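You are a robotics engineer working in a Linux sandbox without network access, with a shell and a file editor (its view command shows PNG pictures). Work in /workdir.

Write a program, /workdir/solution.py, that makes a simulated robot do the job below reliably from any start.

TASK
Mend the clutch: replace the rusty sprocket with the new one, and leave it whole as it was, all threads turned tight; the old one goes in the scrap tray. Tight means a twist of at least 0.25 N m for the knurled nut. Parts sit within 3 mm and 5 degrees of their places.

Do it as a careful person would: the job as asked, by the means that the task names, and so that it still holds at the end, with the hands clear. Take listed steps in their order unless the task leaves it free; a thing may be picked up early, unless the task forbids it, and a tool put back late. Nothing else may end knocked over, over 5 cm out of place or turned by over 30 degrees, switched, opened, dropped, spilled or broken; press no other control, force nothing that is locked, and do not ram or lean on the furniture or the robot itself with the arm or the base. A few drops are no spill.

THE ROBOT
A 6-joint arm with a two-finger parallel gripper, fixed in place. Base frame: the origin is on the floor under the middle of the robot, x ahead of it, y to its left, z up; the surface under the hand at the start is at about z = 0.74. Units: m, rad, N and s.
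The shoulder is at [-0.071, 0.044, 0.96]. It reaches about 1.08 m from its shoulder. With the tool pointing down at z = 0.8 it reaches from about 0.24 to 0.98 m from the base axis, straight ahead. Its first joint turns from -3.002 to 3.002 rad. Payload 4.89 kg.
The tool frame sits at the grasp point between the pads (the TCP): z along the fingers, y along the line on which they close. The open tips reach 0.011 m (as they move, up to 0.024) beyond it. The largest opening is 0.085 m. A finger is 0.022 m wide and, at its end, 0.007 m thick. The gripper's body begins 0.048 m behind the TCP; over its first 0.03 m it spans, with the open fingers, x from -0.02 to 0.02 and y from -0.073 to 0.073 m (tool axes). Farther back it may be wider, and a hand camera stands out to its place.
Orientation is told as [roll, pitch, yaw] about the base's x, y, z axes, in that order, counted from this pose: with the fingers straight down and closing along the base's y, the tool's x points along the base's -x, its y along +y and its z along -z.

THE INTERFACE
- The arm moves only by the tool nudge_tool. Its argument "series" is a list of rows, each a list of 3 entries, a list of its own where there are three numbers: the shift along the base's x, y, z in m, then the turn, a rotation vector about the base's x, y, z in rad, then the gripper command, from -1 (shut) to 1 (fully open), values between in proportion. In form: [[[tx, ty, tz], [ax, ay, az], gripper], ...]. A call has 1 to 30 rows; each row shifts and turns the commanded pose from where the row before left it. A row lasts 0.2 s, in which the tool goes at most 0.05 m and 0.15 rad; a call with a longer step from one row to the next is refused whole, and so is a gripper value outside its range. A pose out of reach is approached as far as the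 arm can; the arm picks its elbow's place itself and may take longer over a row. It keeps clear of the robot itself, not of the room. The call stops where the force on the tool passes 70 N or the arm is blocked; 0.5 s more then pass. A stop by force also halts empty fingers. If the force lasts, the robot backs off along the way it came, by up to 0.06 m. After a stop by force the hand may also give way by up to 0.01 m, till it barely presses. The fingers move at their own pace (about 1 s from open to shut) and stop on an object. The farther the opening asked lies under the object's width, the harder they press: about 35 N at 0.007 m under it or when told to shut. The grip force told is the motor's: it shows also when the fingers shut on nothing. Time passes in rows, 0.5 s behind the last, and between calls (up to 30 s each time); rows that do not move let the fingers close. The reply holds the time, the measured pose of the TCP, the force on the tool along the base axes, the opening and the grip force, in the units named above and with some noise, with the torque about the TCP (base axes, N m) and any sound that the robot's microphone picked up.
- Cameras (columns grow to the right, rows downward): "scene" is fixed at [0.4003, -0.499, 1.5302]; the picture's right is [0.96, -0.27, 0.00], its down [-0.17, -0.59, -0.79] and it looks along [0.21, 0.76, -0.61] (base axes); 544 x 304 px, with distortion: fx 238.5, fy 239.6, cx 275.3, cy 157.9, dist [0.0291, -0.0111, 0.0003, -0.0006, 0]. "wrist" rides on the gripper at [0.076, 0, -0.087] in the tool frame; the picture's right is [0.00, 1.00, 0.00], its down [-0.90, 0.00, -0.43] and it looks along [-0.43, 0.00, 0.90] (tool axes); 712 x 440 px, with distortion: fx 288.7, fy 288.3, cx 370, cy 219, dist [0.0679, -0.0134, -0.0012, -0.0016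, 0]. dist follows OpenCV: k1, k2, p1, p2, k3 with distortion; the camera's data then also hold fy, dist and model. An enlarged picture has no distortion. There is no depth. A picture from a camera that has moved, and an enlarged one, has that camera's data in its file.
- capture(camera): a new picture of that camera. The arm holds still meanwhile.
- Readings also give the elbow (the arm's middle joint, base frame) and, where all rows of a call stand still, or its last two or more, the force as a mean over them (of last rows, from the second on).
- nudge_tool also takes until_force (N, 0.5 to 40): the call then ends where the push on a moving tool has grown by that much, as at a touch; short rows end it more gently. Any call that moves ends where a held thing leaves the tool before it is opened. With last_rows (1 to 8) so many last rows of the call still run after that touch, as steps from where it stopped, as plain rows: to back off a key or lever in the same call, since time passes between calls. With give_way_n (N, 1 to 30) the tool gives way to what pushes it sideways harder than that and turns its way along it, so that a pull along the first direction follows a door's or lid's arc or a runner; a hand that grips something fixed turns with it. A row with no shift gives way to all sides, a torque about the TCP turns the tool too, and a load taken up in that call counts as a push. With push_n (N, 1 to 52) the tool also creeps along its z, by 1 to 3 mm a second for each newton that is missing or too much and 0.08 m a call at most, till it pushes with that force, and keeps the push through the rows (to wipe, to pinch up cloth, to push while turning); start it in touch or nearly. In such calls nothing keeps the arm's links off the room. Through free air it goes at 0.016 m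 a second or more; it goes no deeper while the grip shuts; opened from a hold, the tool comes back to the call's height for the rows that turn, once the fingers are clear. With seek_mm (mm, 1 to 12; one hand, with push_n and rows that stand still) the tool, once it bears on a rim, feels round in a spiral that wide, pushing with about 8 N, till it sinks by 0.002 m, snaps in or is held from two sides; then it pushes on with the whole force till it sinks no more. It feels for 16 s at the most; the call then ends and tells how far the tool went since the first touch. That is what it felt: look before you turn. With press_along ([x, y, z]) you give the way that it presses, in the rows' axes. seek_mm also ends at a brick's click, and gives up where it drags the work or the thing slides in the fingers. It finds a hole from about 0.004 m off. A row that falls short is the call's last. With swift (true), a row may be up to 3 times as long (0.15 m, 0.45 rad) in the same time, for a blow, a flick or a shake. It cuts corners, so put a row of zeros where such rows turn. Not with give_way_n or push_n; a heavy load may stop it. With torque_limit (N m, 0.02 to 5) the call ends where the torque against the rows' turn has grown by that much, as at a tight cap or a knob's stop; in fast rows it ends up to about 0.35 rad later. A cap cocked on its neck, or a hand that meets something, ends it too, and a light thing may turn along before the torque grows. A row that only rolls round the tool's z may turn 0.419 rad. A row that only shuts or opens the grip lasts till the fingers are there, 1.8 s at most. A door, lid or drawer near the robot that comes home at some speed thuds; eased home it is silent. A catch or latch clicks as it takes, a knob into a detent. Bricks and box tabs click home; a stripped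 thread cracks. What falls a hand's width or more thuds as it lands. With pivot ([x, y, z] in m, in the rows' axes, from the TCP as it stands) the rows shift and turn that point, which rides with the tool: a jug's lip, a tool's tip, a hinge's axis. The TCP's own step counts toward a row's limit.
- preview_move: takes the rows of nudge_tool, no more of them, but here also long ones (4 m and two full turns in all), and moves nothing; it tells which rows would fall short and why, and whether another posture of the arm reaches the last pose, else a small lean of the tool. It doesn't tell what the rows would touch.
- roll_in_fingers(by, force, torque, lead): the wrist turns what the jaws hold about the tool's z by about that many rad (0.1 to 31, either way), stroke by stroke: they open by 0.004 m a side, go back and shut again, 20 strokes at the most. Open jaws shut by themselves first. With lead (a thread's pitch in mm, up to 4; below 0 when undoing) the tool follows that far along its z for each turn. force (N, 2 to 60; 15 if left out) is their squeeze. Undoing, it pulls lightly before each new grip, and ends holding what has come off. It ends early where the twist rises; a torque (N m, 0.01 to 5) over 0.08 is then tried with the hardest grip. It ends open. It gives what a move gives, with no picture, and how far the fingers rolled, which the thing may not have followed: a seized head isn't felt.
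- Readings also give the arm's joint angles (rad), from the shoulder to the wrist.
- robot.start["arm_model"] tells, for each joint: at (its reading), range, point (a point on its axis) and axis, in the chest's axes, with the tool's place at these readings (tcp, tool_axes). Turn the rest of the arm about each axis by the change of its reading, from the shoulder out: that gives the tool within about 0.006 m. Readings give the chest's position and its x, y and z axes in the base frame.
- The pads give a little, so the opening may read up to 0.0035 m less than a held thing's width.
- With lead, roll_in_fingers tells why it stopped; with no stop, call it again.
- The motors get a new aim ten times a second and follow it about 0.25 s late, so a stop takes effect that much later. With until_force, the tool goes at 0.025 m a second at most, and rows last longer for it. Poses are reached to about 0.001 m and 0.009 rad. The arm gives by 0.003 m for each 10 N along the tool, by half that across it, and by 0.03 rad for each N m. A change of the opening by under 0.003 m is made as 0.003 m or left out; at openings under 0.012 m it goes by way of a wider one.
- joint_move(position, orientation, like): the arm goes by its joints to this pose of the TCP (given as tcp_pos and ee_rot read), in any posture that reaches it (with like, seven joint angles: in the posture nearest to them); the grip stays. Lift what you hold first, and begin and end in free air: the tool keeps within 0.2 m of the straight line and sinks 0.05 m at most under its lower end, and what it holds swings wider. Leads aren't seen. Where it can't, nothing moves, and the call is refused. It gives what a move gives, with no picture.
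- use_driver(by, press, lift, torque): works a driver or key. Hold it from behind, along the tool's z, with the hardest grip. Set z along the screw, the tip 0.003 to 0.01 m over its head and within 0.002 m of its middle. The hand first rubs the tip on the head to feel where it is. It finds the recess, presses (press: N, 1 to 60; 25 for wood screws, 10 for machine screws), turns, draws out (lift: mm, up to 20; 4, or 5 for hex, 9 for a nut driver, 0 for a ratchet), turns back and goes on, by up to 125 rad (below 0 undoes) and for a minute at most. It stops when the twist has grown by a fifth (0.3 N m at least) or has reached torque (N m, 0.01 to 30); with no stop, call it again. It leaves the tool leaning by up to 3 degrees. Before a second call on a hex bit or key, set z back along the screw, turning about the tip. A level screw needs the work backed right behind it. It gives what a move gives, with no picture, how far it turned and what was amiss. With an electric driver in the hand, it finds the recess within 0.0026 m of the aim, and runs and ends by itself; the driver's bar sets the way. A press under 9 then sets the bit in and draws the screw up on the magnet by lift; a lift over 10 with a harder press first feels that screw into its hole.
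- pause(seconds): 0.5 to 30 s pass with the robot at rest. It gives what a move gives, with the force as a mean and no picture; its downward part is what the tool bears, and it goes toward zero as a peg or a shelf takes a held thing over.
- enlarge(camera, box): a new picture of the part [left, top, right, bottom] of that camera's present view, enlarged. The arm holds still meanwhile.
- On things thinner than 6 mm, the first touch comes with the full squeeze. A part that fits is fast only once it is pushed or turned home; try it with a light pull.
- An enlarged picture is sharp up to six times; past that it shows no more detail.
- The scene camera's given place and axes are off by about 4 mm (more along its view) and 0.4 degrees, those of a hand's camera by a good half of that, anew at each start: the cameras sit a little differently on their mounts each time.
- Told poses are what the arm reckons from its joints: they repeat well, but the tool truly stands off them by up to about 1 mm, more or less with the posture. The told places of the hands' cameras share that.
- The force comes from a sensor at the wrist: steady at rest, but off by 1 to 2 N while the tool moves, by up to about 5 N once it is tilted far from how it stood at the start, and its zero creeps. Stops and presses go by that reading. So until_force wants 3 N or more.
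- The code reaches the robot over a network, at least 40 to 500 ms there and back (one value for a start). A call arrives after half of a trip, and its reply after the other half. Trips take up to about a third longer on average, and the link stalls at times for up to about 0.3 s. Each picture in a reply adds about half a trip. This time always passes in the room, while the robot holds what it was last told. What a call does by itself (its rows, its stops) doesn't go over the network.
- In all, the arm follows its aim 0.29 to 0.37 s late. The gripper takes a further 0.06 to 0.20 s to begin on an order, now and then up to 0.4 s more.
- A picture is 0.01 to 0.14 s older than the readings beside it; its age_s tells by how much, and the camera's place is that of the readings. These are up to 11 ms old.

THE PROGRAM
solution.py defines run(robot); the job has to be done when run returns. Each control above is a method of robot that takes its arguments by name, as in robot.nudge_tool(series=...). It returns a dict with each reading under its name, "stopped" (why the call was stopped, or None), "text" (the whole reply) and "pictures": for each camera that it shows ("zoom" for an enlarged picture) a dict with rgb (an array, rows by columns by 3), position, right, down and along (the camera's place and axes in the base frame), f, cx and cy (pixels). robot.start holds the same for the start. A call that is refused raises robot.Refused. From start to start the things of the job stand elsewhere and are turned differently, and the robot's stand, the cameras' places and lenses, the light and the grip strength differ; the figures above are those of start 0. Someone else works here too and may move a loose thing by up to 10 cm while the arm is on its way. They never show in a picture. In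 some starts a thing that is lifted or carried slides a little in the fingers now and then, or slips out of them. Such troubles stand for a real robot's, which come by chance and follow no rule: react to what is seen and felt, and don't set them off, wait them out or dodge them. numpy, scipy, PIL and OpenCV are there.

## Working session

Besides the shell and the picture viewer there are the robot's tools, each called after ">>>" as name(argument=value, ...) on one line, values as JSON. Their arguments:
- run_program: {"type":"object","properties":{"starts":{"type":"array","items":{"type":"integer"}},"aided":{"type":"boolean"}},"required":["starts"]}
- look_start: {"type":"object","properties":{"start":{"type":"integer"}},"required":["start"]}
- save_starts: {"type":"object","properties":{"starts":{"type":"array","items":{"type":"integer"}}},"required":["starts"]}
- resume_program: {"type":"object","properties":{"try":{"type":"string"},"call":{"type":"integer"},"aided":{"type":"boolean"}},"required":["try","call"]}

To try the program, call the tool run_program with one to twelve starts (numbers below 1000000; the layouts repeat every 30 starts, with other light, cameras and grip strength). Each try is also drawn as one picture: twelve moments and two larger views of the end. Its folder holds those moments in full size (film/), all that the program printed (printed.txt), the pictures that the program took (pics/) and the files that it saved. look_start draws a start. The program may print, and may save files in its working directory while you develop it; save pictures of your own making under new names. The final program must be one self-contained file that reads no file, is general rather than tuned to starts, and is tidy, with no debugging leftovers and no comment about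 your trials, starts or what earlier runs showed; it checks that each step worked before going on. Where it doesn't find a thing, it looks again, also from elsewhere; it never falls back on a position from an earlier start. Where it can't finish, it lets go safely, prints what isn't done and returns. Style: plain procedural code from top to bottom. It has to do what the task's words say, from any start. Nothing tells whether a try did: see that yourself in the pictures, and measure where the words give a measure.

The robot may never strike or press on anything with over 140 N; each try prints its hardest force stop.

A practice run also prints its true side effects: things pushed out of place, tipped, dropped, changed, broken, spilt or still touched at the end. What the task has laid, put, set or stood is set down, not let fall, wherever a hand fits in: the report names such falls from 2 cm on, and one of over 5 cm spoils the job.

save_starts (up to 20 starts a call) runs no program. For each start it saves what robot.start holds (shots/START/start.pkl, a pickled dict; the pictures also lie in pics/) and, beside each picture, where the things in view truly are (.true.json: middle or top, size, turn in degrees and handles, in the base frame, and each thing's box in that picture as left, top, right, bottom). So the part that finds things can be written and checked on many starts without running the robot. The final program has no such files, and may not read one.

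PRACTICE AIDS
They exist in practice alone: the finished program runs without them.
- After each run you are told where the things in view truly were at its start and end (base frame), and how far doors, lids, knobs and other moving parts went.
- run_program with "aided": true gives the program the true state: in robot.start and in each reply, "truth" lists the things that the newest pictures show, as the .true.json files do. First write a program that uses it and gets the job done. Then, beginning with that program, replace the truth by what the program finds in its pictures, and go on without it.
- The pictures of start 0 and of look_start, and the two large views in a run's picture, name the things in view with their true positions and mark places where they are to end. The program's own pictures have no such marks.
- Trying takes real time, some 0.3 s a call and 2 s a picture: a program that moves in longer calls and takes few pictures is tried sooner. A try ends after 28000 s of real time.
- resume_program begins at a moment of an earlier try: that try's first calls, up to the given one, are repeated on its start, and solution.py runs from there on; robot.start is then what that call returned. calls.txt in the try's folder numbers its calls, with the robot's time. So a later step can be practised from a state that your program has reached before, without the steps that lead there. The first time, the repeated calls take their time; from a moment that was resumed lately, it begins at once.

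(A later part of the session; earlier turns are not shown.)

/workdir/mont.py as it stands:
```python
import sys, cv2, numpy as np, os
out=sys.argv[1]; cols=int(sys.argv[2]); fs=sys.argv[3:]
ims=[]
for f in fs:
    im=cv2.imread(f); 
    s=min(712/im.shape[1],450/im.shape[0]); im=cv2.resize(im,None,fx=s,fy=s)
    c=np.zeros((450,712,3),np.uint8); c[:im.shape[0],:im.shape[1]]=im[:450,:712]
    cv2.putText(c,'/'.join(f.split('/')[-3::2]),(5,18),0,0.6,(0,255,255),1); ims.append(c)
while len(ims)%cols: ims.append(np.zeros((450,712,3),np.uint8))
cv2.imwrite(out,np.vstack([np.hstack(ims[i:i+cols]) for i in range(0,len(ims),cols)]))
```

View /workdir/pics/m1.png

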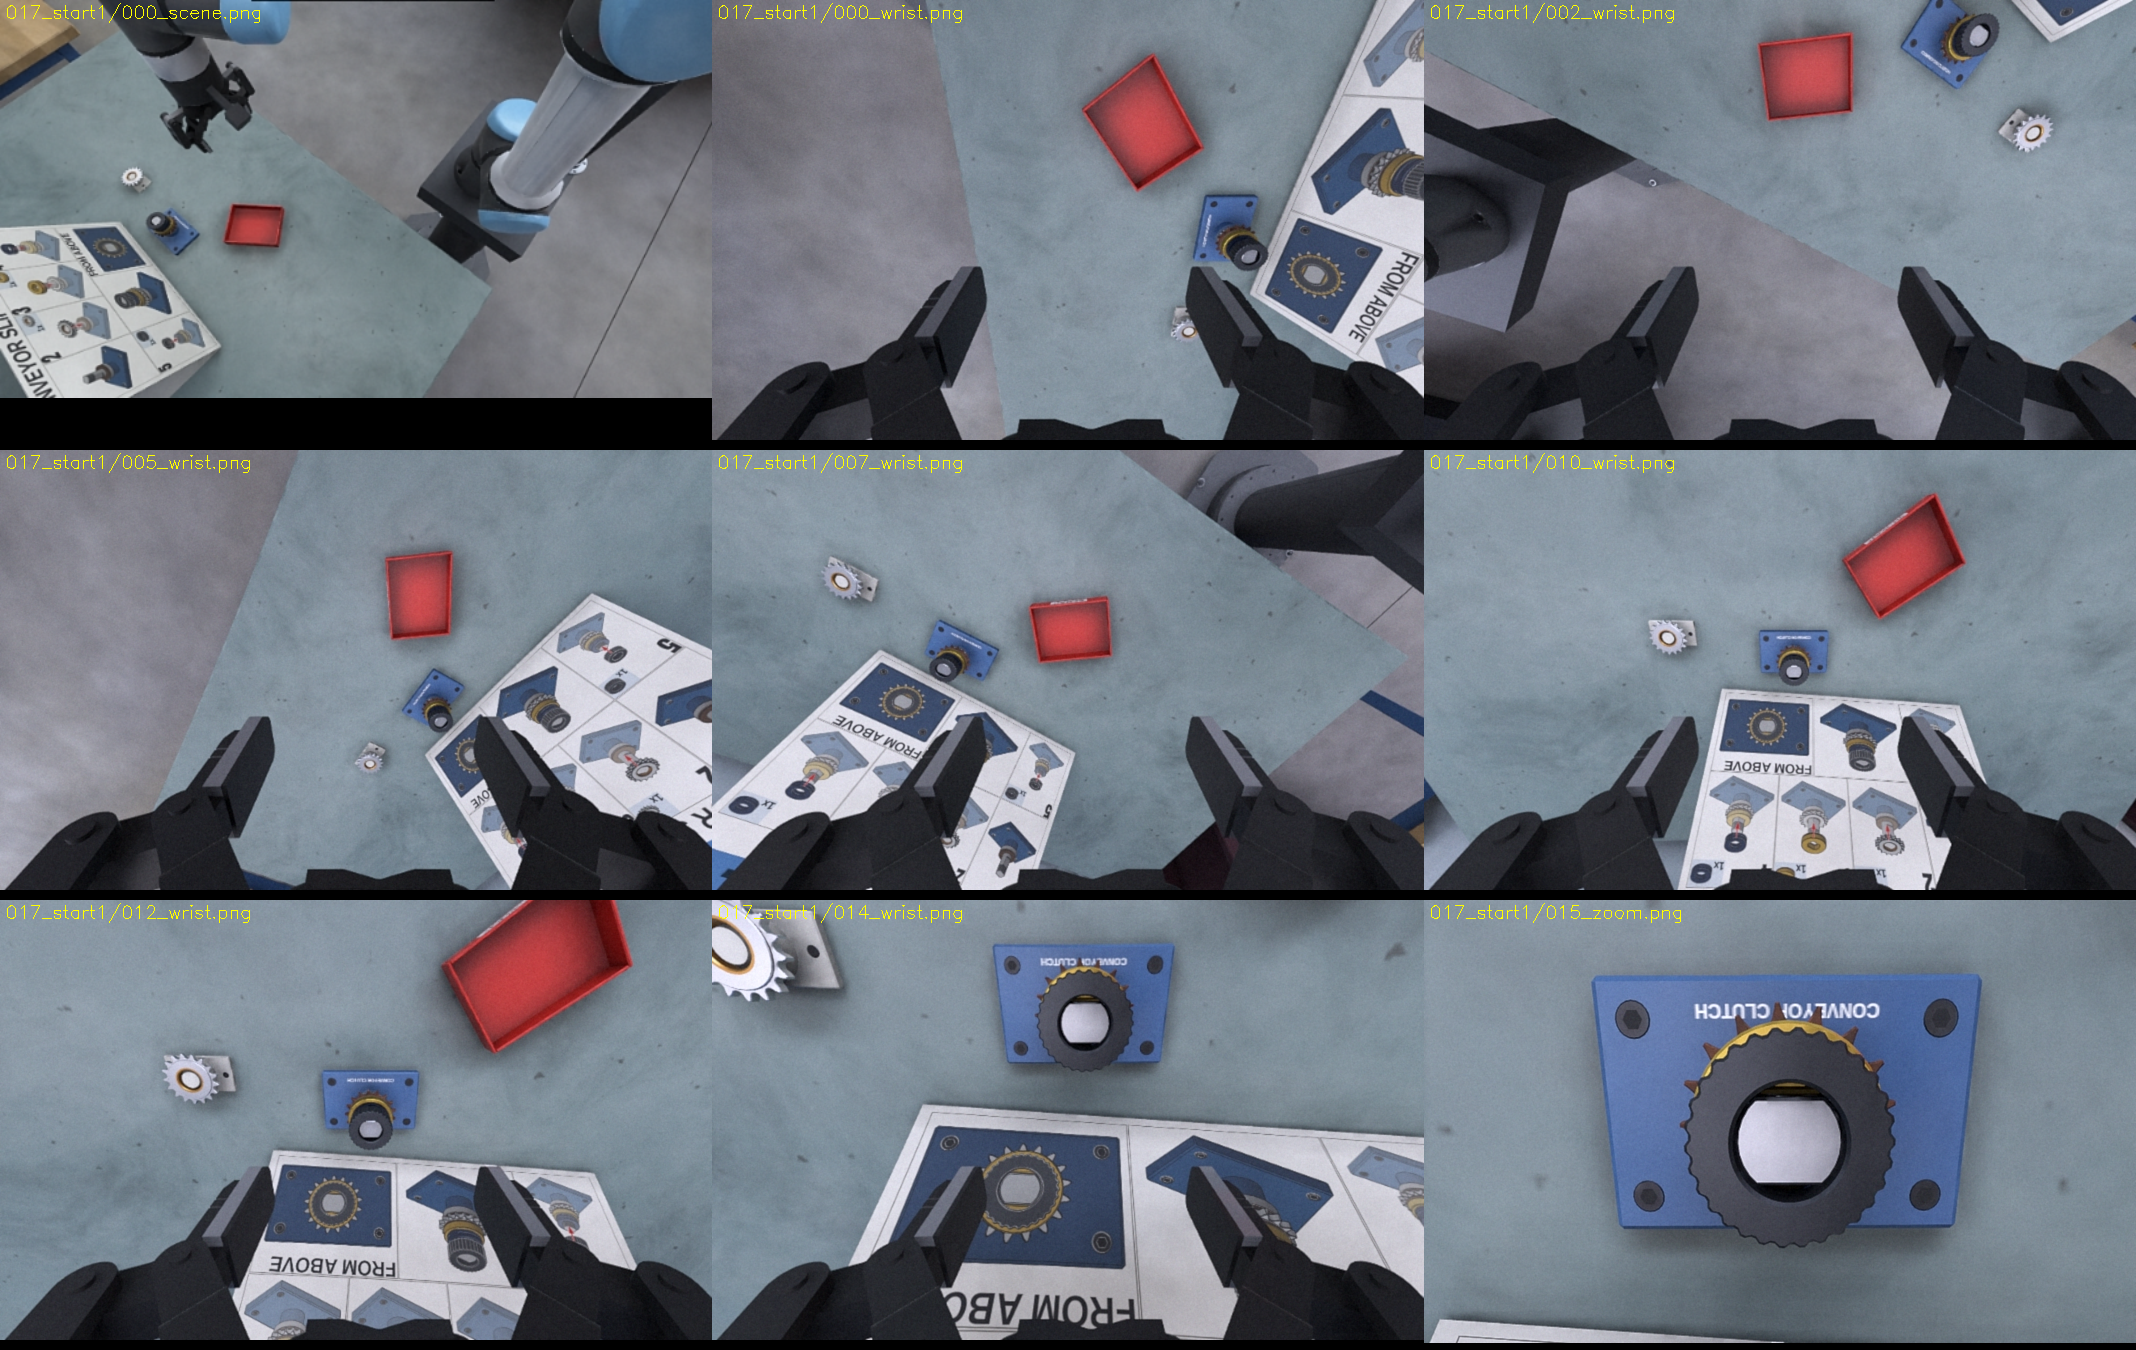

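```bash
cd /workdir && R=runs/017_start1/pics && python3 mont.py pics/m1.png 3 $R/018_zoom.png $R/022_zoom.png $R/025_zoom.png $R/029_zoom.png $R/038_zoom.png $R/041_zoom.png; for s in 0 1 6 15; do cut -c1-220 runs/017_start$s/printed.txt; done; ls runs/017_start1; cat shots/1/pics/*wrist*.true.json | head -60
```

```text
rel [0, 0, -0.02] | [0.4298, 0.601, 0.8501] [0.0, 0.0, 1.567] F [0.1, -0.4, 0.0] T [0.08, 0.02, 0.0] w 0.0239 0.0 stopped in row 14: the force on the tool changed by as much as was asked; the commanded pose now lies on t
go [0.62, 0.57, 0.89] | [0.6205, 0.5695, 0.8902] [0.002, 0.0, 1.574] F [0.2, -0.2, 0.5] T [0.01, 0.04, -0.02] w 0.0853 0.1  
go [0.62, 0.57, 0.82] | [0.6192, 0.5704, 0.8195] [0.0, 0.0, 1.572] F [-0.1, 0.1, -0.2] T [-0.02, -0.03, 0.01] w 0.0853 0.0  
rel [0, 0, -0.02] | [0.5811, 0.6006, 0.8502] [-0.002, 0.0, 1.564] F [-0.1, 0.2, 0.5] T [-0.05, 0.01, 0.0] w 0.0236 0.6 stopped in row 14: the force on the tool changed by as much as was asked; the commanded pose now lies
go [0.77, 0.57, 0.89] | [0.7688, 0.5694, 0.8891] [0.003, -0.007, 1.573] F [-0.1, 0.6, -0.2] T [-0.1, 0.0, -0.01] w 0.0852 0.0  
go [0.77, 0.57, 0.82] | [0.7719, 0.5715, 0.8211] [0.004, 0.007, 1.572] F [-0.4, 1.0, 0.3] T [-0.13, -0.06, 0.0] w 0.0852 0.0  
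rel [0, 0, -0.02] | [0.6011, -0.4803, 0.8495] [0.0, -0.002, 0.0] F [0.2, -0.7, 1.1] T [0.11, -0.04, 0.02] w 0.0239 0.2 stopped in row 15: the force on the tool changed by as much as was asked; the commanded pose now lies
go [0.57, -0.67, 0.89] | [0.5699, -0.6695, 0.8895] [-0.002, 0.003, 0.0] F [0.1, -0.1, 0.3] T [0.01, -0.02, 0.0] w 0.0849 0.0  
go [0.57, -0.67, 0.82] | [0.5703, -0.6705, 0.8205] [0.002, -0.002, 0.0] F [0.1, -0.4, 0.3] T [0.06, -0.01, 0.0] w 0.0849 0.1  
rel [0, 0, -0.02] | [0.225, -0.764, 0.8501] [0.003, 0.002, -0.785] F [0.1, -0.1, 1.1] T [0.03, 0.01, 0.02] w 0.0239 0.1 stopped in row 12: the force on the tool changed by as much as was asked; the commanded pose now lie
go [0.071, -0.877, 0.89] | [0.0707, -0.8773, 0.8902] [0.004, 0.0, -0.784] F [-0.3, -0.6, 0.3] T [0.1, -0.04, 0.0] w 0.0853 0.1  
go [0.071, -0.877, 0.82] | [0.0706, -0.8775, 0.8195] [0.0, 0.0, -0.784] F [0.1, -0.1, 0.9] T [0.02, 0.02, 0.0] w 0.0853 0.2  
calls.txt
film
film.png
pics
printed.txt
solution.py
{"time_s": 0.0, "things": [{"name": "new sprocket", "centre": [0.77, 0.57, 0.764], "size": [0.054, 0.054, 0.008], "yaw": 0.0, "tilt": 0, "foot_top_z": [0.76, 0.768], "box": [460, 317, 487, 343]}, {"name": "pressure plate", "centre": [0.58, 0.6, 0.794], "size": [0.046, 0.046, 0.011], "yaw": 0.0, "tilt": 0, "foot_top_z": [0.789, 0.8], "box": [508, 229, 547, 260]}, {"name": "disc spring pack", "centre": [0.58, 0.6, 0.806], "size": [0.04, 0.04, 0.012], "yaw": 0.0, "tilt": 0, "foot_top_z": [0.8, 0.812], "box": [514, 235, 543, 257]}, {"name": "knurled nut", "centre": [0.58, 0.6, 0.819], "size": [0.042, 0.042, 0.014], "yaw": 0.0, "tilt": 0, "foot_top_z": [0.812, 0.826], "box": [517, 239, 557, 271]}, {"name": "rusty sprocket", "centre": [0.58, 0.6, 0.785], "size": [0.054, 0.054, 0.008], "yaw":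 0.0, "tilt": 0, "foot_top_z": [0.781, 0.789], "box": [502, 224, 544, 259]}, {"name": "scrap tray", "top": [0.43, 0.462, 0.744], "size": [0.12, 0.09], "yaw": 36.0}, {"name": "scrap tray", "centre": [0.43, 0.462, 0.754], "size": [0.13, 0.1, 0.028], "yaw": 36.0, "tilt": 0, "foot_top_z": [0.74, 0.768], "box": [370, 52, 494, 192]}]}
```

View /workdir/pics/m1.png

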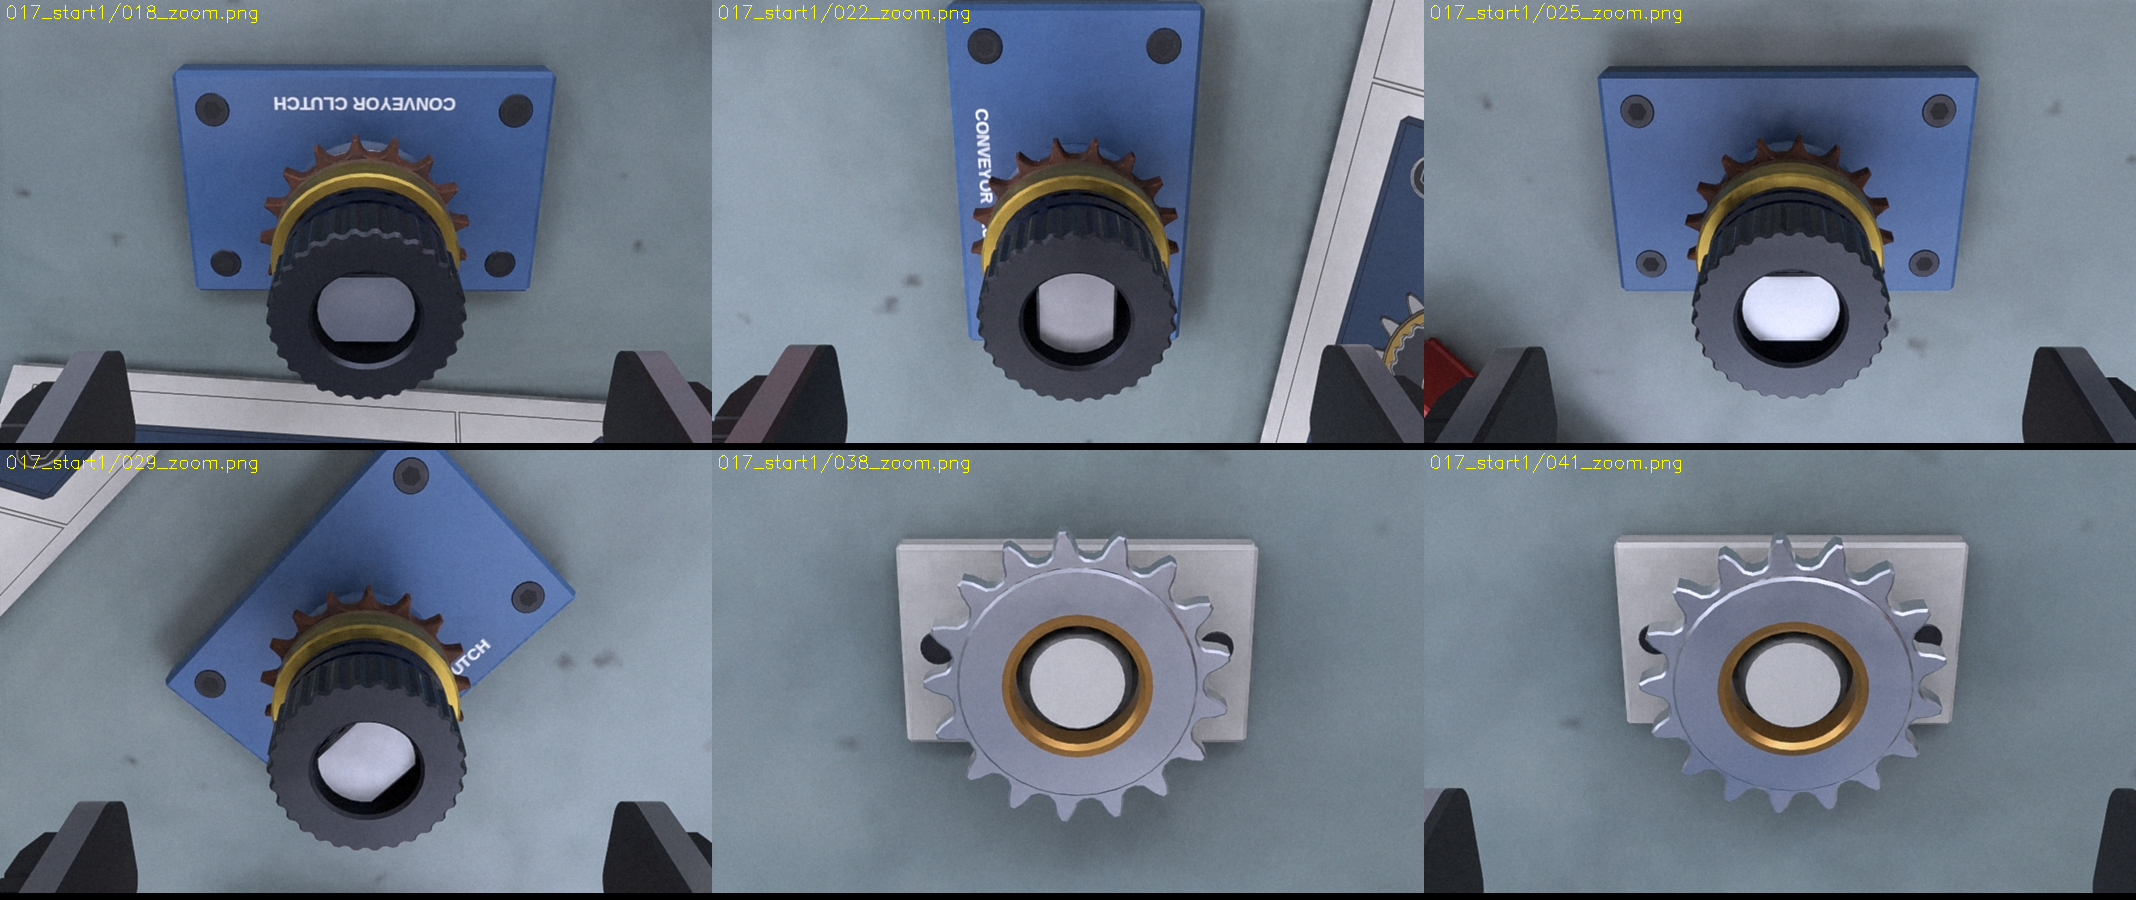

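```bash
cd /workdir && A=runs/008_start0/pics; B=runs/009_start0/pics; python3 mont.py pics/m1.png 3 $A/125_zoom.png $A/145_zoom.png $A/166_zoom.png $A/132_zoom.png $A/152_zoom.png $A/172_zoom.png $A/186_zoom.png $B/224_zoom.png $A/200_zoom.png
```

```text
(no output)
```

View /workdir/pics/m1.png

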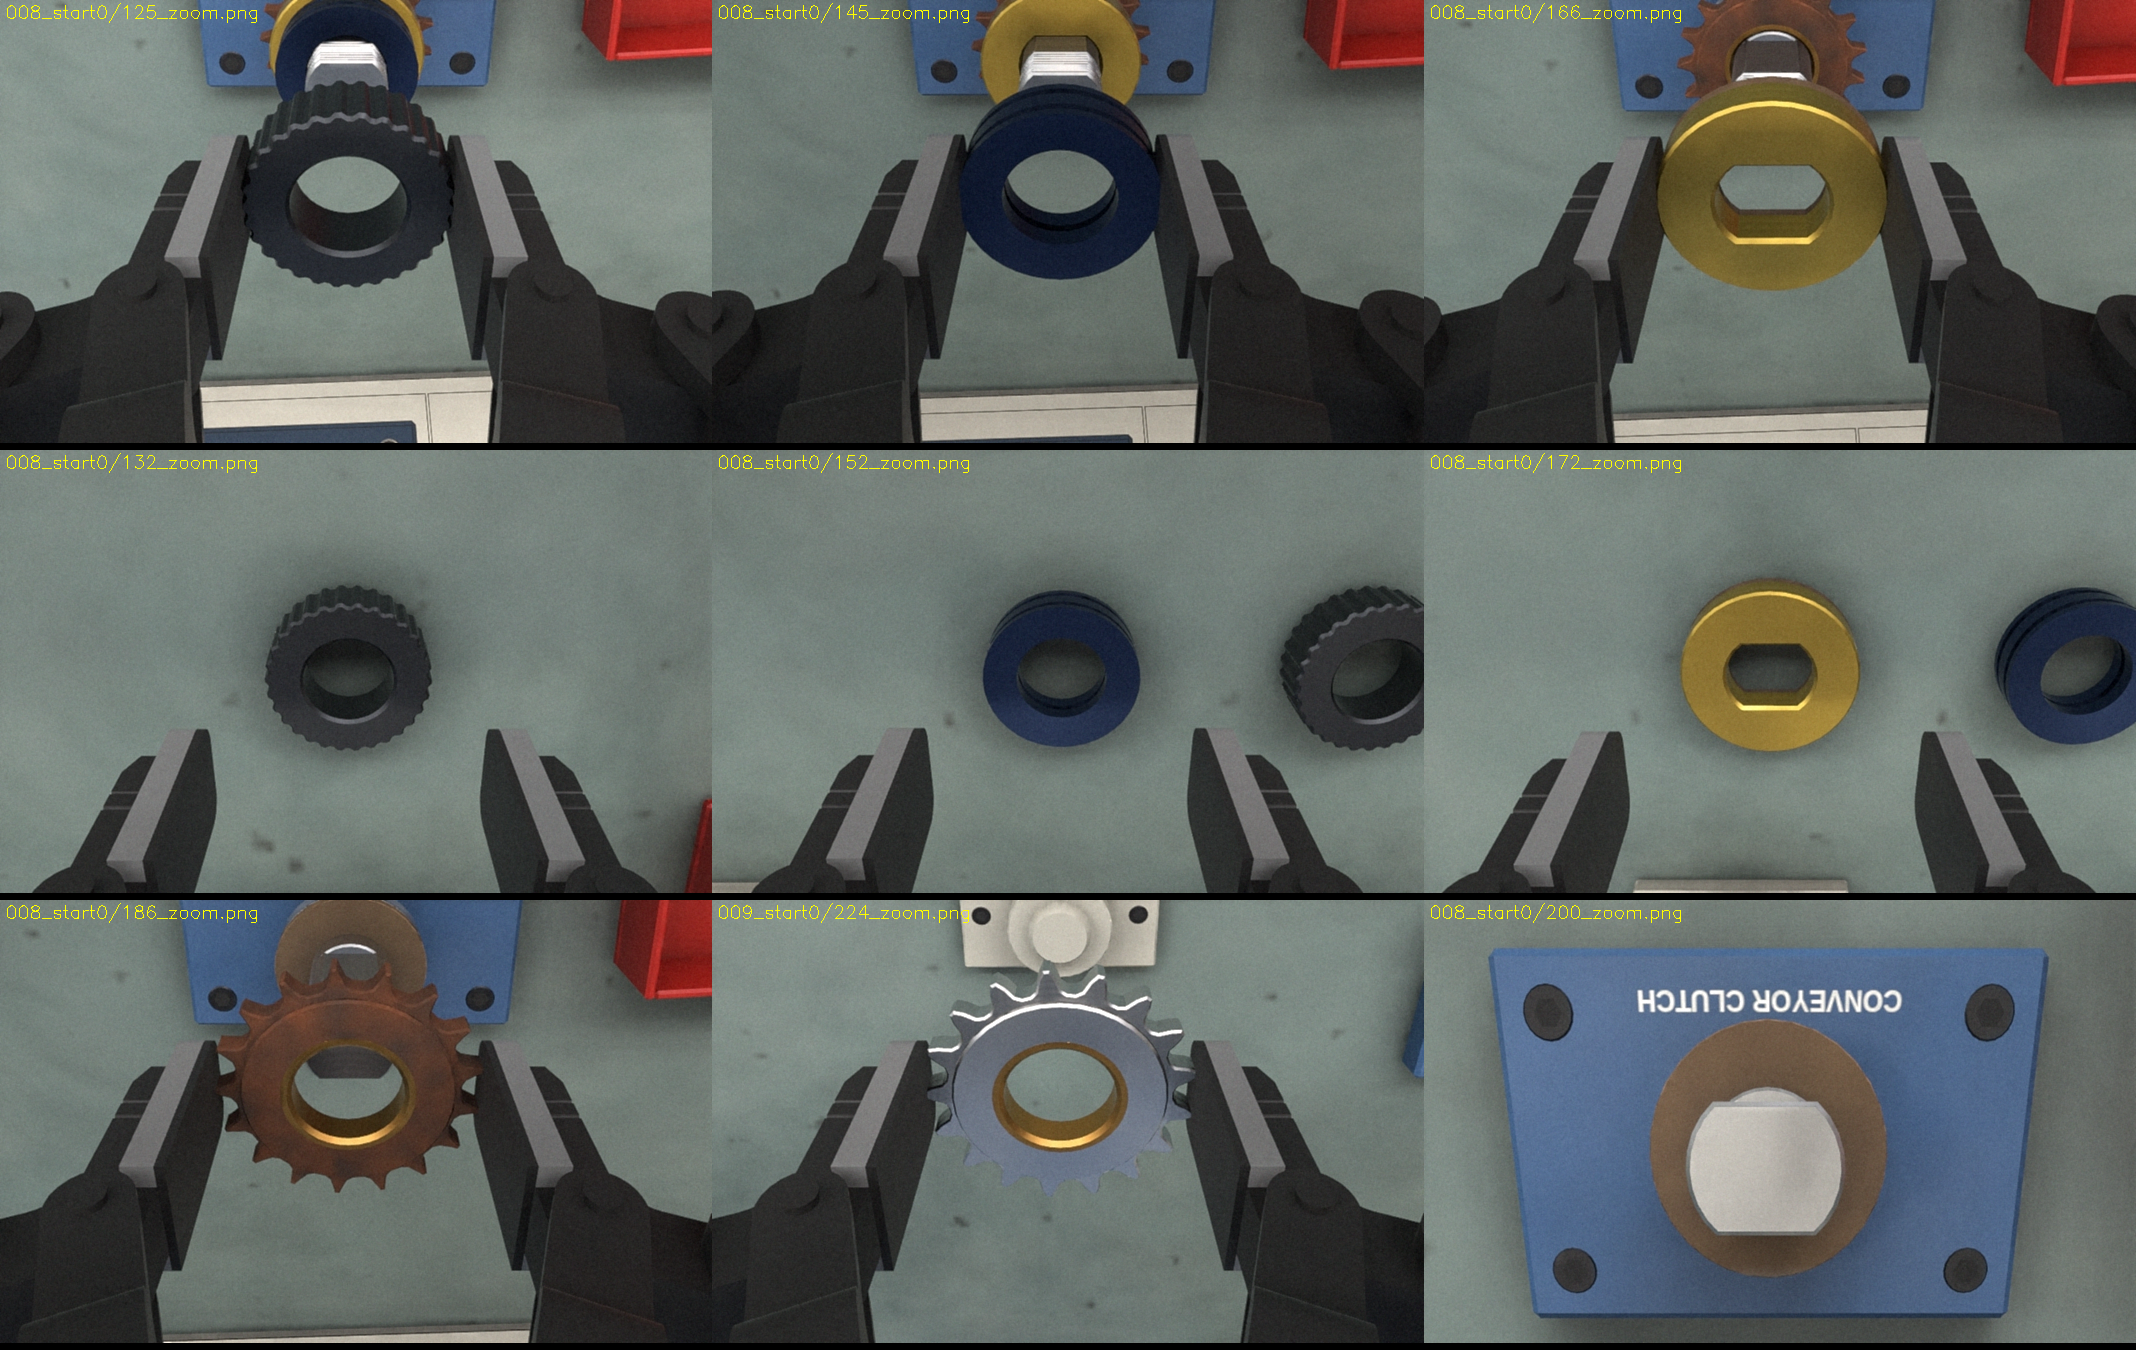

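```bash
cd /workdir && cat runs/017_start1/pics/018_zoom.json; echo; cat runs/017_start1/pics/017_wrist.json; echo; head -30 runs/017_start1/calls.txt | cut -c1-160
cat > dev.py <<'EOF'
import json, numpy as np, cv2
from scipy.spatial.transform import Rotation as Rot
def load(path):
    d=json.load(open(path+'.json')); d['rgb']=cv2.imread(path+'.png')[:,:,::-1].copy(); return d
def save(path,im):
    cv2.imwrite(path,np.clip(im,0,255).astype(np.uint8)[:,:,::-1])
EOF
python3 - <<'EOF'
import pickle
s=pickle.load(open('/workdir/shots/1/start.pkl','rb'))
print(s.keys())
for k,p in s['pictures'].items(): print(k,{a:(b if a!='rgb' else b.shape) for a,b in p.items()})
EOF
```

```text
{"position": [0.5798, 0.5241, 0.9476], "right": [-1.0, -0.0041, 0.0008], "down": [-0.0033, 0.9014, 0.4329], "along": [-0.0026, 0.4329, -0.9014], "f": 687.1, "cx": 359.0, "cy": 238.4, "age_s": 0.024}
{"position": [0.5799, 0.5239, 0.9477], "right": [-1.0, -0.0041, 0.0007], "down": [-0.0034, 0.9011, 0.4336], "along": [-0.0025, 0.4336, -0.9011], "f": 288.7, "cx": 370.0, "cy": 219.0, "fy": 288.3, "dist": [0.0679, -0.0134, -0.0012, -0.0016, 0], "model": "radial", "age_s": 0.048}
1 2.4 s nudge_tool
2 2.5 s capture
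3 6.0 s nudge_tool
4 6.1 s capture
5 9.5 s nudge_tool
6 9.6 s capture
7 11.5 s nudge_tool
8 11.6 s capture
9 13.1 s nudge_tool
10 13.1 s capture
11 14.6 s nudge_tool
12 14.7 s capture
13 14.8 s enlarge
14 15.9 s nudge_tool
15 15.9 s capture
16 16.0 s enlarge
17 19.5 s nudge_tool
18 19.6 s capture
19 19.7 s enlarge
20 23.2 s nudge_tool
21 23.2 s capture
22 23.4 s enlarge
23 25.6 s nudge_tool
24 25.7 s capture
25 25.8 s enlarge
26 30.5 s nudge_tool
27 34.0 s nudge_tool
28 37.3 s nudge_tool
29 38.1 s nudge_tool
30 39.9 s nudge_tool
dict_keys(['stopped', 'text', 'clock', 'tcp_pos', 'ee_rot', 'ft_force', 'torque', 'width', 'gripper_force', 'joint angles', 'elbow', 'chest position', 'chest axes', 'pictures', 'arm_model'])
scene {'position': array([0.0503, 0.4996, 1.5298]), 'right': array([-0.7766, -0.63  ,  0.    ]), 'down': array([-0.5829,  0.7186, -0.3794]), 'along': array([ 0.239 , -0.2946, -0.9252]), 'f': 247.9, 'cx': 275.3, 'cy': 157.9, 'fy': 249.0, 'dist': array([ 0.0291, -0.0111,  0.0003, -0.0006,  0.    ]), 'model': 'radial', 'age_s': 0.029, 'rgb': (304, 544, 3)}
wrist {'position': array([0.3759, 0.3852, 1.1436]), 'right': array([-1.2e-03,  1.0e+00, -7.0e-04]), 'down': array([0.9029, 0.0014, 0.4299]), 'along': array([ 4.299e-01, -1.000e-04, -9.029e-01]), 'f': 288.7, 'cx': 370.0, 'cy': 219.0, 'fy': 288.3, 'dist': array([ 0.0679, -0.0134, -0.0012, -0.0016,  0.    ]), 'model': 'radial', 'age_s': 0.035, 'rgb': (440, 712, 3)}
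```

```bash
cd /workdir && cat > geo.py <<'EOF'
import numpy as np, cv2
from scipy.spatial.transform import Rotation as Rot
from scipy.optimize import least_squares
from scipy import ndimage
def make_view(pic, fix=np.zeros(6)):
    axes=np.array([pic['right'],pic['down'],pic['along']],float)
    axes=Rot.from_matrix(axes.T).as_matrix()
    v=dict(rgb=np.asarray(pic['rgb'],np.float32),told=(np.array(pic['position'],float),axes),f=pic['f'],fy=pic.get('fy',pic['f']),cx=pic['cx'],cy=pic['cy'],dist=pic.get('dist'))
    return refit(v,fix)
def refit(v,fix):
    p,A=v['told']
    return dict(v,pos=p+A@fix[:3],axes=A@Rot.from_rotvec(fix[3:]).as_matrix())
def project(v,P):
    c=(np.asarray(P)-v['pos'])@v['axes']
    z=np.maximum(c[...,2],1e-3); x=c[...,0]/z; y=c[...,1]/z
    if v['dist'] is not None:
        k1,k2,p1,p2,k3=v['dist']; r2=np.minimum(x*x+y*y,3.0); g=1+r2*(k1+r2*(k2+r2*k3))
        x,y=x*g+2*p1*x*y+p2*(r2+2*x*x),y*g+p1*(r2+2*y*y)+2*p2*x*y
    return np.stack([v['cx']+v['f']*x,v['cy']+v['fy']*y],-1)
def sample(img,uv):
    sh=uv.shape[:-1]; m=uv.reshape(-1,2).astype(np.float32); n=len(m); pad=(-n)%1000
    m=np.vstack([m,np.zeros((pad,2),np.float32)]).reshape(-1,1000,2)
    o=cv2.remap(img,m,None,cv2.INTER_LINEAR,borderMode=cv2.BORDER_REPLICATE)
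    return o.reshape((-1,)+img.shape[2:])[:n].reshape(sh+img.shape[2:])
def rectify(v,c,half,res,yaw=0):
    a=np.arange(-half,half+res/2,res); X,Y=np.meshgrid(a,-a)
    P=np.stack([c[0]+X*np.cos(yaw)-Y*np.sin(yaw),c[1]+X*np.sin(yaw)+Y*np.cos(yaw),np.full_like(X,c[2])],-1)
    return sample(v['rgb'],project(v,P))
EOF
cat > t1.py <<'EOF'
from dev import *; from geo import *
def grid(im,half,res,step):
    im=np.ascontiguousarray(im); n=im.shape[0]
    k=int(half/step)
    for i in range(-k,k+1):
        p=int(round((i*step+half)/res)); col=(255,255,0) if i==0 else (255,120,120)
        for j in range(-k,k+1):
            q=int(round((j*step+half)/res)); cv2.circle(im,(p,q),1,col,-1)
    return im
v=make_view(load('runs/008_start0/pics/200_zoom'))
a=grid(rectify(v,(0.43,0.60,0.750),0.06,0.06/350),0.06,0.06/350,0.005)
b=grid(rectify(v,(0.43,0.60,0.8215),0.014,0.014/350),0.014,0.014/350,0.001)
save('pics/m1.png',np.hstack([a,b]))
EOF
python3 t1.py
```

```text
(no output)
```

View /workdir/pics/m1.png

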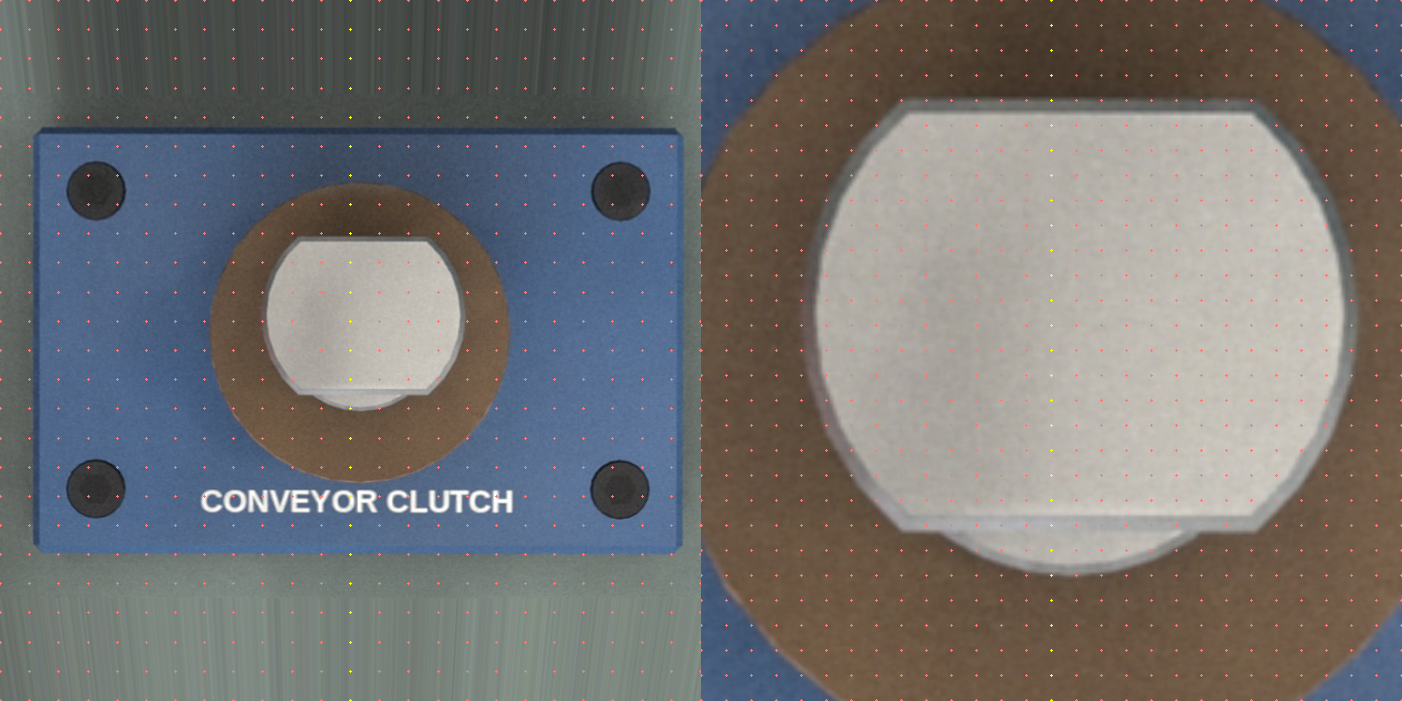

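```bash
cd /workdir && cat >> geo.py <<'EOF'
def find_edges(v,P,T,reach):
    uv=project(v,P); t=project(v,P+2e-4*T)-uv; t/=np.linalg.norm(t,axis=1)[:,None]+1e-9
    n=np.stack([-t[:,1],t[:,0]],1)
    if 'soft' not in v: v['soft']=cv2.GaussianBlur(np.sqrt(v['rgb']+6)*16,(0,0),0.7)
    s=np.arange(-reach-1,reach+1.01,0.5)
    pts=uv[:,None,None]+s[None,:,None,None]*n[:,None,None]+np.array([-1.3,0,1.3])[None,None,:,None]*t[:,None,None]
    prof=sample(v['soft'],pts).mean(2)
    g=np.linalg.norm(prof[:,2:]-prof[:,:-2],axis=2); s=s[1:-1]
    peak=np.zeros_like(g,bool); peak[:,1:-1]=(g[:,1:-1]>=g[:,:-2])&(g[:,1:-1]>g[:,2:])
    k=np.argmax(np.where(peak,g*np.exp(-0.5*(s/reach)**2),0),1); i=np.arange(len(k)); ok=peak[i,k]; k=np.clip(k,1,len(s)-2)
    a,b,c=g[i,k-1],g[i,k],g[i,k+1]; off=s[k]+0.25*(a-c)/np.minimum(a-2*b+c,-1e-6)
    H,W=v['rgb'].shape[:2]; ok&=(uv[:,0]>3)&(uv[:,0]<W-4)&(uv[:,1]>3)&(uv[:,1]<H-4)
    return uv+off[:,None]*n,n,np.where(ok,b,0),off
def loop(r,z,n=72,c=(0,0)):
    a=(np.arange(n)+0.5)*2*np.pi/n
    f=r if callable(r) else (lambda a:r+0*a)
    p=lambda a:np.stack([c[0]+f(a)*np.cos(a),c[1]+f(a)*np.sin(a),z+0*a],1)
    T=p(a+1e-3)-p(a-1e-3)
    return p(a),T/np.linalg.norm(T,axis=1)[:,None]
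def dd(r,flat): return lambda a:np.minimum(r,flat/np.maximum(np.abs(np.sin(a)),1e-6))
def blocked(P,cam,inside,zmax):
    d=cam-P; t=np.linspace(0,1,40)[1:,None,None]
    Q=P+t*d*((zmax-P[:,2])/d[:,2])[:,None]
    return inside(Q).any(0)
EOF
cat > t2.py <<'EOF'
from dev import *; from geo import *
import glob,sys
TR={0:(0.43,0.60,0),1:(0.58,0.60,0),6:(0.60,-0.48,-np.pi/2),15:(0.225,-0.764,-0.75*np.pi)}
names=['bx','by','br','bz','sr','sf','sz']
g0=np.array([.045,.0255,.005,.750,.0103,.008,.8215])
def model(g):
    L=[loop(g[2],g[3],24,(sx*g[0],sy*g[1])) for sx in(-1,1) for sy in(-1,1)]+[loop(dd(g[4],g[5]),g[6],96)]
    return np.vstack([l[0] for l in L]),np.vstack([l[1] for l in L])
def stack(Q):
    r=np.hypot(Q[...,0],Q[...,1]); z=Q[...,2]
    return ((r<.028)&(z>.778)&(z<.79))|((r<.024)&(z<.80)&(z>.778))|((r<.0215)&(r>.0108)&(z>.8)&(z<.8255))|((r<.022)&(z<.78))
def place(P,o,t=1): return P@Rot.from_euler('z',o[2]).as_matrix().T+t*np.array([o[0],o[1],0])
data={}
for s in TR:
    fs=sorted(glob.glob(f'runs/017_start{s}/pics/*_zoom.png'))[:5]
    ws=sorted(glob.glob(f'runs/017_start{s}/pics/*_wrist.png'))[4:6]
    data[s]=[make_view(load(f[:-4])) for f in fs+ws]
x=np.concatenate([g0]+[np.r_[TR[s],np.zeros(6)] for s in TR])
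for it,reach in enumerate([14,10,7,5,3,3,2,2]):
    obs=[]
    P,T=model(x[:7])
    for i,s in enumerate(TR):
        o=x[7+9*i:10+9*i]; fix=x[10+9*i:16+9*i]
        for v in data[s]:
            w=refit(v,fix); cam=place((w['pos']-[o[0],o[1],0])[None],[0,0,-o[2]])[0]
            vis=~blocked(P,cam,stack,.83)
            q,n,st,off=find_edges(w,place(P,o),place(T,o,0),reach if v['dist'] is None else max(2,reach//3)); v['soft']=w['soft']
            obs.append((i,v,q,n,vis*np.minimum(st/15,1)))
    def res(x):
        P,T=model(x[:7] if it>2 else g0); R=[]
        for i,v,q,n,w in obs:
            o=x[7+9*i:10+9*i]; fix=x[10+9*i:16+9*i]
            R.append(w*((project(refit(v,fix),place(P,o))-q)*n).sum(1))
        for i in range(4): R.append(x[10+9*i:16+9*i]/np.array([.002]*3+[.004]*3))
        R.append((x[:7]-g0)/0.003)
        return np.concatenate(R)
    r=least_squares(res,x,loss='cauchy',f_scale=max(0.4,reach/6),x_scale=1e-3,max_nfev=12); x=r.x
    f=r.fun[:-31]; print(reach,np.median(np.abs(f[f!=0])),np.round(x[:7]*1000,2))
for i,s in enumerate(TR): print(s,np.round((x[7+9*i:10+9*i]-TR[s])*1000,2),np.round(x[10+9*i:16+9*i]*1000,2))
np.save('cal17.npy',x)
for i,v,q,n,w in obs:
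    o=x[7+9*i:10+9*i]; fix=x[10+9*i:16+9*i]; P,T=model(x[:7])
    e=((project(refit(v,fix),place(P,o))-q)*n).sum(1); print(i,int((w>0.3).sum()),np.round(np.median(np.abs(e[w>0.3])),2),end=' | ')
EOF
time python3 t2.py
```

```text
14 0.9663904092998583 [ 45.   25.5   5.  750.   10.3   8.  821.5]
10 0.8696954110596476 [ 45.   25.5   5.  750.   10.3   8.  821.5]
7 0.8151398173640638 [ 45.   25.5   5.  750.   10.3   8.  821.5]
5 0.30396578009385944 [ 44.02  25.01   4.92 751.14  10.48   8.06 820.73]
3 0.28417720334580476 [ 44.02  25.01   4.94 750.89  10.48   8.05 820.49]
3 0.2847181012668643 [ 44.01  25.01   4.94 750.85  10.48   8.04 820.45]
2 0.27902485901760804 [ 44.02  25.01   4.94 750.74  10.48   8.04 820.36]
2 0.2771262365014239 [ 44.02  25.01   4.94 750.7   10.48   8.04 820.32]
0 [0.08 0.28 0.46] [ 0.68 -2.17  2.4   2.52  4.6  -0.87]
1 [ 0.12 -0.13 -5.05] [-2.06 -1.75  0.44  2.22  0.09  4.94]
6 [ 0.25  0.61 -2.93] [ 0.61 -1.38 -0.36 -0.43 -1.08  1.74]
15 [ 1.31  0.3  -0.56] [-0.43 -0.84 -2.3   3.84  0.67 -4.26]
0 192 0.24 | 0 150 0.19 | 0 112 0.48 | 0 152 0.49 | 0 137 0.21 | 0 158 0.54 | 0 157 0.48 | 1 192 0.15 | 1 151 0.27 | 1 112 0.41 | 1 151 0.27 | 1 138 0.12 | 1 159 0.51 | 1 157 0.35 | 2 192 0.24 | 2 151 0.32 | 2 111 0.34 | 2 153 0.16 | 2 137 0.16 | 2 156 0.64 | 2 155 0.55 | 3 192 0.11 | 3 153 0.2 | 3 112 0.16 | 3 153 0.14 | 3 137 0.67 | 3 158 0.37 | 3 156 0.37 | 
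real	0m4.455s
user	0m7.750s
sys	0m0.227s
```

```bash
cd /workdir && cat > t3.py <<'EOF'
from dev import *; from geo import *
import glob,sys,pickle
exec(open('t2.py').read().split('data={}')[0].split('import glob,sys')[1])
x0=np.load('cal17.npy')
views=[]
for i,s in enumerate(TR):
    fs=sorted(glob.glob(f'runs/017_start{s}/pics/*_zoom.png'))[:5]
    ws=sorted(glob.glob(f'runs/017_start{s}/pics/*_wrist.png'))[4:10]
    views+=[(i,make_view(load(f[:-4]))) for f in fs+ws]
x=np.r_[x0,0,0,0,0]
def vw(x,i,v):
    w=refit(v,x[10+9*i:16+9*i]); k=-4 if v['dist'] is None else -2
    w['cx']+=x[k]*1000; w['cy']+=x[k+1]*1000
    return w
for it,reach in enumerate([3,2,2]):
    obs=[]; P,T=model(x[:7])
    for i,v in views:
        o=x[7+9*i:10+9*i]; w=vw(x,i,v); cam=place((w['pos']-[o[0],o[1],0])[None],[0,0,-o[2]])[0]
        vis=~blocked(P,cam,stack,.83)
        q,n,st,off=find_edges(w,place(P,o),place(T,o,0),reach); v['soft']=w['soft']
        obs.append((i,v,q,n,vis*np.minimum(st/15,1)))
    def res(x):
        P,T=model(x[:7]); R=[]
        for i,v,q,n,w in obs:
            o=x[7+9*i:10+9*i]
            R.append(w*((project(vw(x,i,v),place(P,o))-q)*n).sum(1))
        for i in range(4): R.append(x[10+9*i:16+9*i]/np.array([.002]*3+[.004]*3))
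        R.append((x[:7]-g0)/0.003); R.append(x[-4:-2]*1e4)
        return np.concatenate(R)
    r=least_squares(res,x,loss='cauchy',f_scale=0.5,x_scale=1e-3,max_nfev=12); x=r.x
    f=r.fun[:-33]; print(reach,np.median(np.abs(f[f!=0])),np.round(x[:7]*1000,2),np.round(x[-4:]*1000,2))
for i,s in enumerate(TR): print(s,np.round((x[7+9*i:10+9*i]-TR[s])*1000,2),np.round(x[10+9*i:16+9*i]*1000,2))
for i,v,q,n,w in obs:
    o=x[7+9*i:10+9*i]; P,T=model(x[:7])
    e=((project(vw(x,i,v),place(P,o))-q)*n).sum(1); m=w>0.3
    d=np.linalg.lstsq(n[m],e[m],rcond=None)[0]
    print(i,round(v['f']),np.round(d,2),np.round(np.median(np.abs(e[m]-n[m]@d)),2),end=' | ')
np.save('cal17b.npy',x)
EOF
time python3 t3.py
```

```text
3 0.2854727588380913 [ 44.01  25.01   4.92 750.81  10.49   8.08 820.51] [-0.    0.01 -0.26 -0.26]
2 0.2913892676505592 [ 44.01  25.01   4.92 750.76  10.49   8.08 820.47] [-0.    0.02 -0.25 -0.26]
2 0.29241714309582834 [ 44.01  25.01   4.92 750.73  10.49   8.07 820.45] [-0.    0.02 -0.26 -0.26]
0 [0.05 0.29 0.06] [ 0.84 -2.    2.38  3.21  3.82 -0.86]
1 [ 0.13 -0.12 -5.06] [-2.03 -1.55  0.38  3.03 -0.17  5.02]
6 [ 0.25  0.6  -3.2 ] [ 0.64 -1.3  -0.37 -0.16 -1.33  1.84]
15 [ 1.31  0.32 -0.53] [-0.37 -0.74 -2.35  4.18  0.35 -4.37]
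0 640 [-0.1  -0.12] 0.16 | 0 687 [0.44 0.1 ] 0.18 | 0 684 [-0.6   0.41] 0.15 | 0 684 [ 0.7  -0.18] 0.18 | 0 684 [-0.48  0.07] 0.18 | 0 289 [-0.18  0.15] 0.44 | 0 289 [-0.17 -0.02] 0.47 | 0 289 [0.11 0.25] 0.26 | 0 289 [0.14 0.02] 0.23 | 0 289 [-0.3  -0.01] 0.25 | 0 289 [ 0.14 -0.04] 0.23 | 1 637 [0.04 0.09] 0.24 | 1 687 [-0.28 -0.28] 0.19 | 1 680 [ 0.25 -0.55] 0.27 | 1 684 [0.24 0.37] 0.28 | 1 684 [-0.04 -0.03] 0.14 | 1 289 [0.25 0.47] 0.44 | 1 289 [0.25 0.16] 0.43 | 1 289 [-0.02  0.33] 0.22 | 1 289 [-0.15 -0.14] 0.26 | 1 289 [ 0.35 -0.34] 0.19 | 1 289 [-0.    0.18] 0.19 | 2 643 [-0.02  0.01] 0.19 | 2 684 [-0.08 -0.34] 0.17 | 2 687 [0.16 0.57] 0.11 | 2 684 [-0.   -0.05] 0.23 | 2 684 [-0.21  0.11] 0.23 | 2 289 [0.38 0.25] 0.53 | 2 289 [0.27 0.02] 0.6 | 2 289 [0.03 0.27] 0.42 | 2 289 [-0.15 -0.06] 0.47 | 2 289 [-0.08 -0.03] 0.31 | 2 289 [-0.15 -0.1 ] 0.33 | 3 634 [ 0.05 -0.12] 0.14 | 3 687 [0.22 0.07] 0.15 | 3 684 [-0.13  0.31] 0.17 | 3 680 [-0.14  0.2 ] 0.2 | 3 684 [ 0.05 -0.82] 0.18 | 3 289 [-0.25  0.23] 0.41 | 3 289 [0.13 0.26] 0.38 | 3 289 [-0.2   0.15] 0.24 | 3 289 [ 0.19 -0.07] 0.29 | 3 289 [-0.15 -0.12] 0.2 | 3 289 [-0.05  0.01] 0.19 | 
real	0m3.548s
user	0m5.011s
sys	0m0.401s
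```

```bash
cd /workdir && cat > t4.py <<'EOF'
from dev import *; from geo import *
x=np.load('cal17b.npy')
fix={0:x[10:16],1:x[19:25],6:x[28:34],15:x[37:43]}
def grid(im,half,res,step):
    im=np.ascontiguousarray(im); k=int(half/step)
    for i in range(-k,k+1):
        p=int(round((i*step+half)/res))
        c=int(round(half/res)); L=7 if i%5==0 else 3
        cv2.line(im,(p,c-L),(p,c+L),(255,255,0),1); cv2.line(im,(c-L,p),(c+L,p),(255,255,0),1)
    return im
out=[]
for f,s,c,h in [('017_start1/pics/015',1,(0.58013,0.59988,.826),.024),('017_start1/pics/038',1,(0.77,0.57,.768),.029),('008_start0/pics/138',0,(0.43,0.6003,.812),.024),('008_start0/pics/159',0,(0.43,0.6003,.800),.025)]:
    v=make_view(load('runs/'+f+'_zoom'),fix[s]); im=rectify(v,c,h,h/350)[:700,:700]
    im=255*(im/255)**0.65
    out.append(grid(im,h,h/350,0.001))
save('pics/m1.png',np.vstack([np.hstack(out[:2]),np.hstack(out[2:])]))
EOF
python3 t4.py
```

```text
(no output)
```

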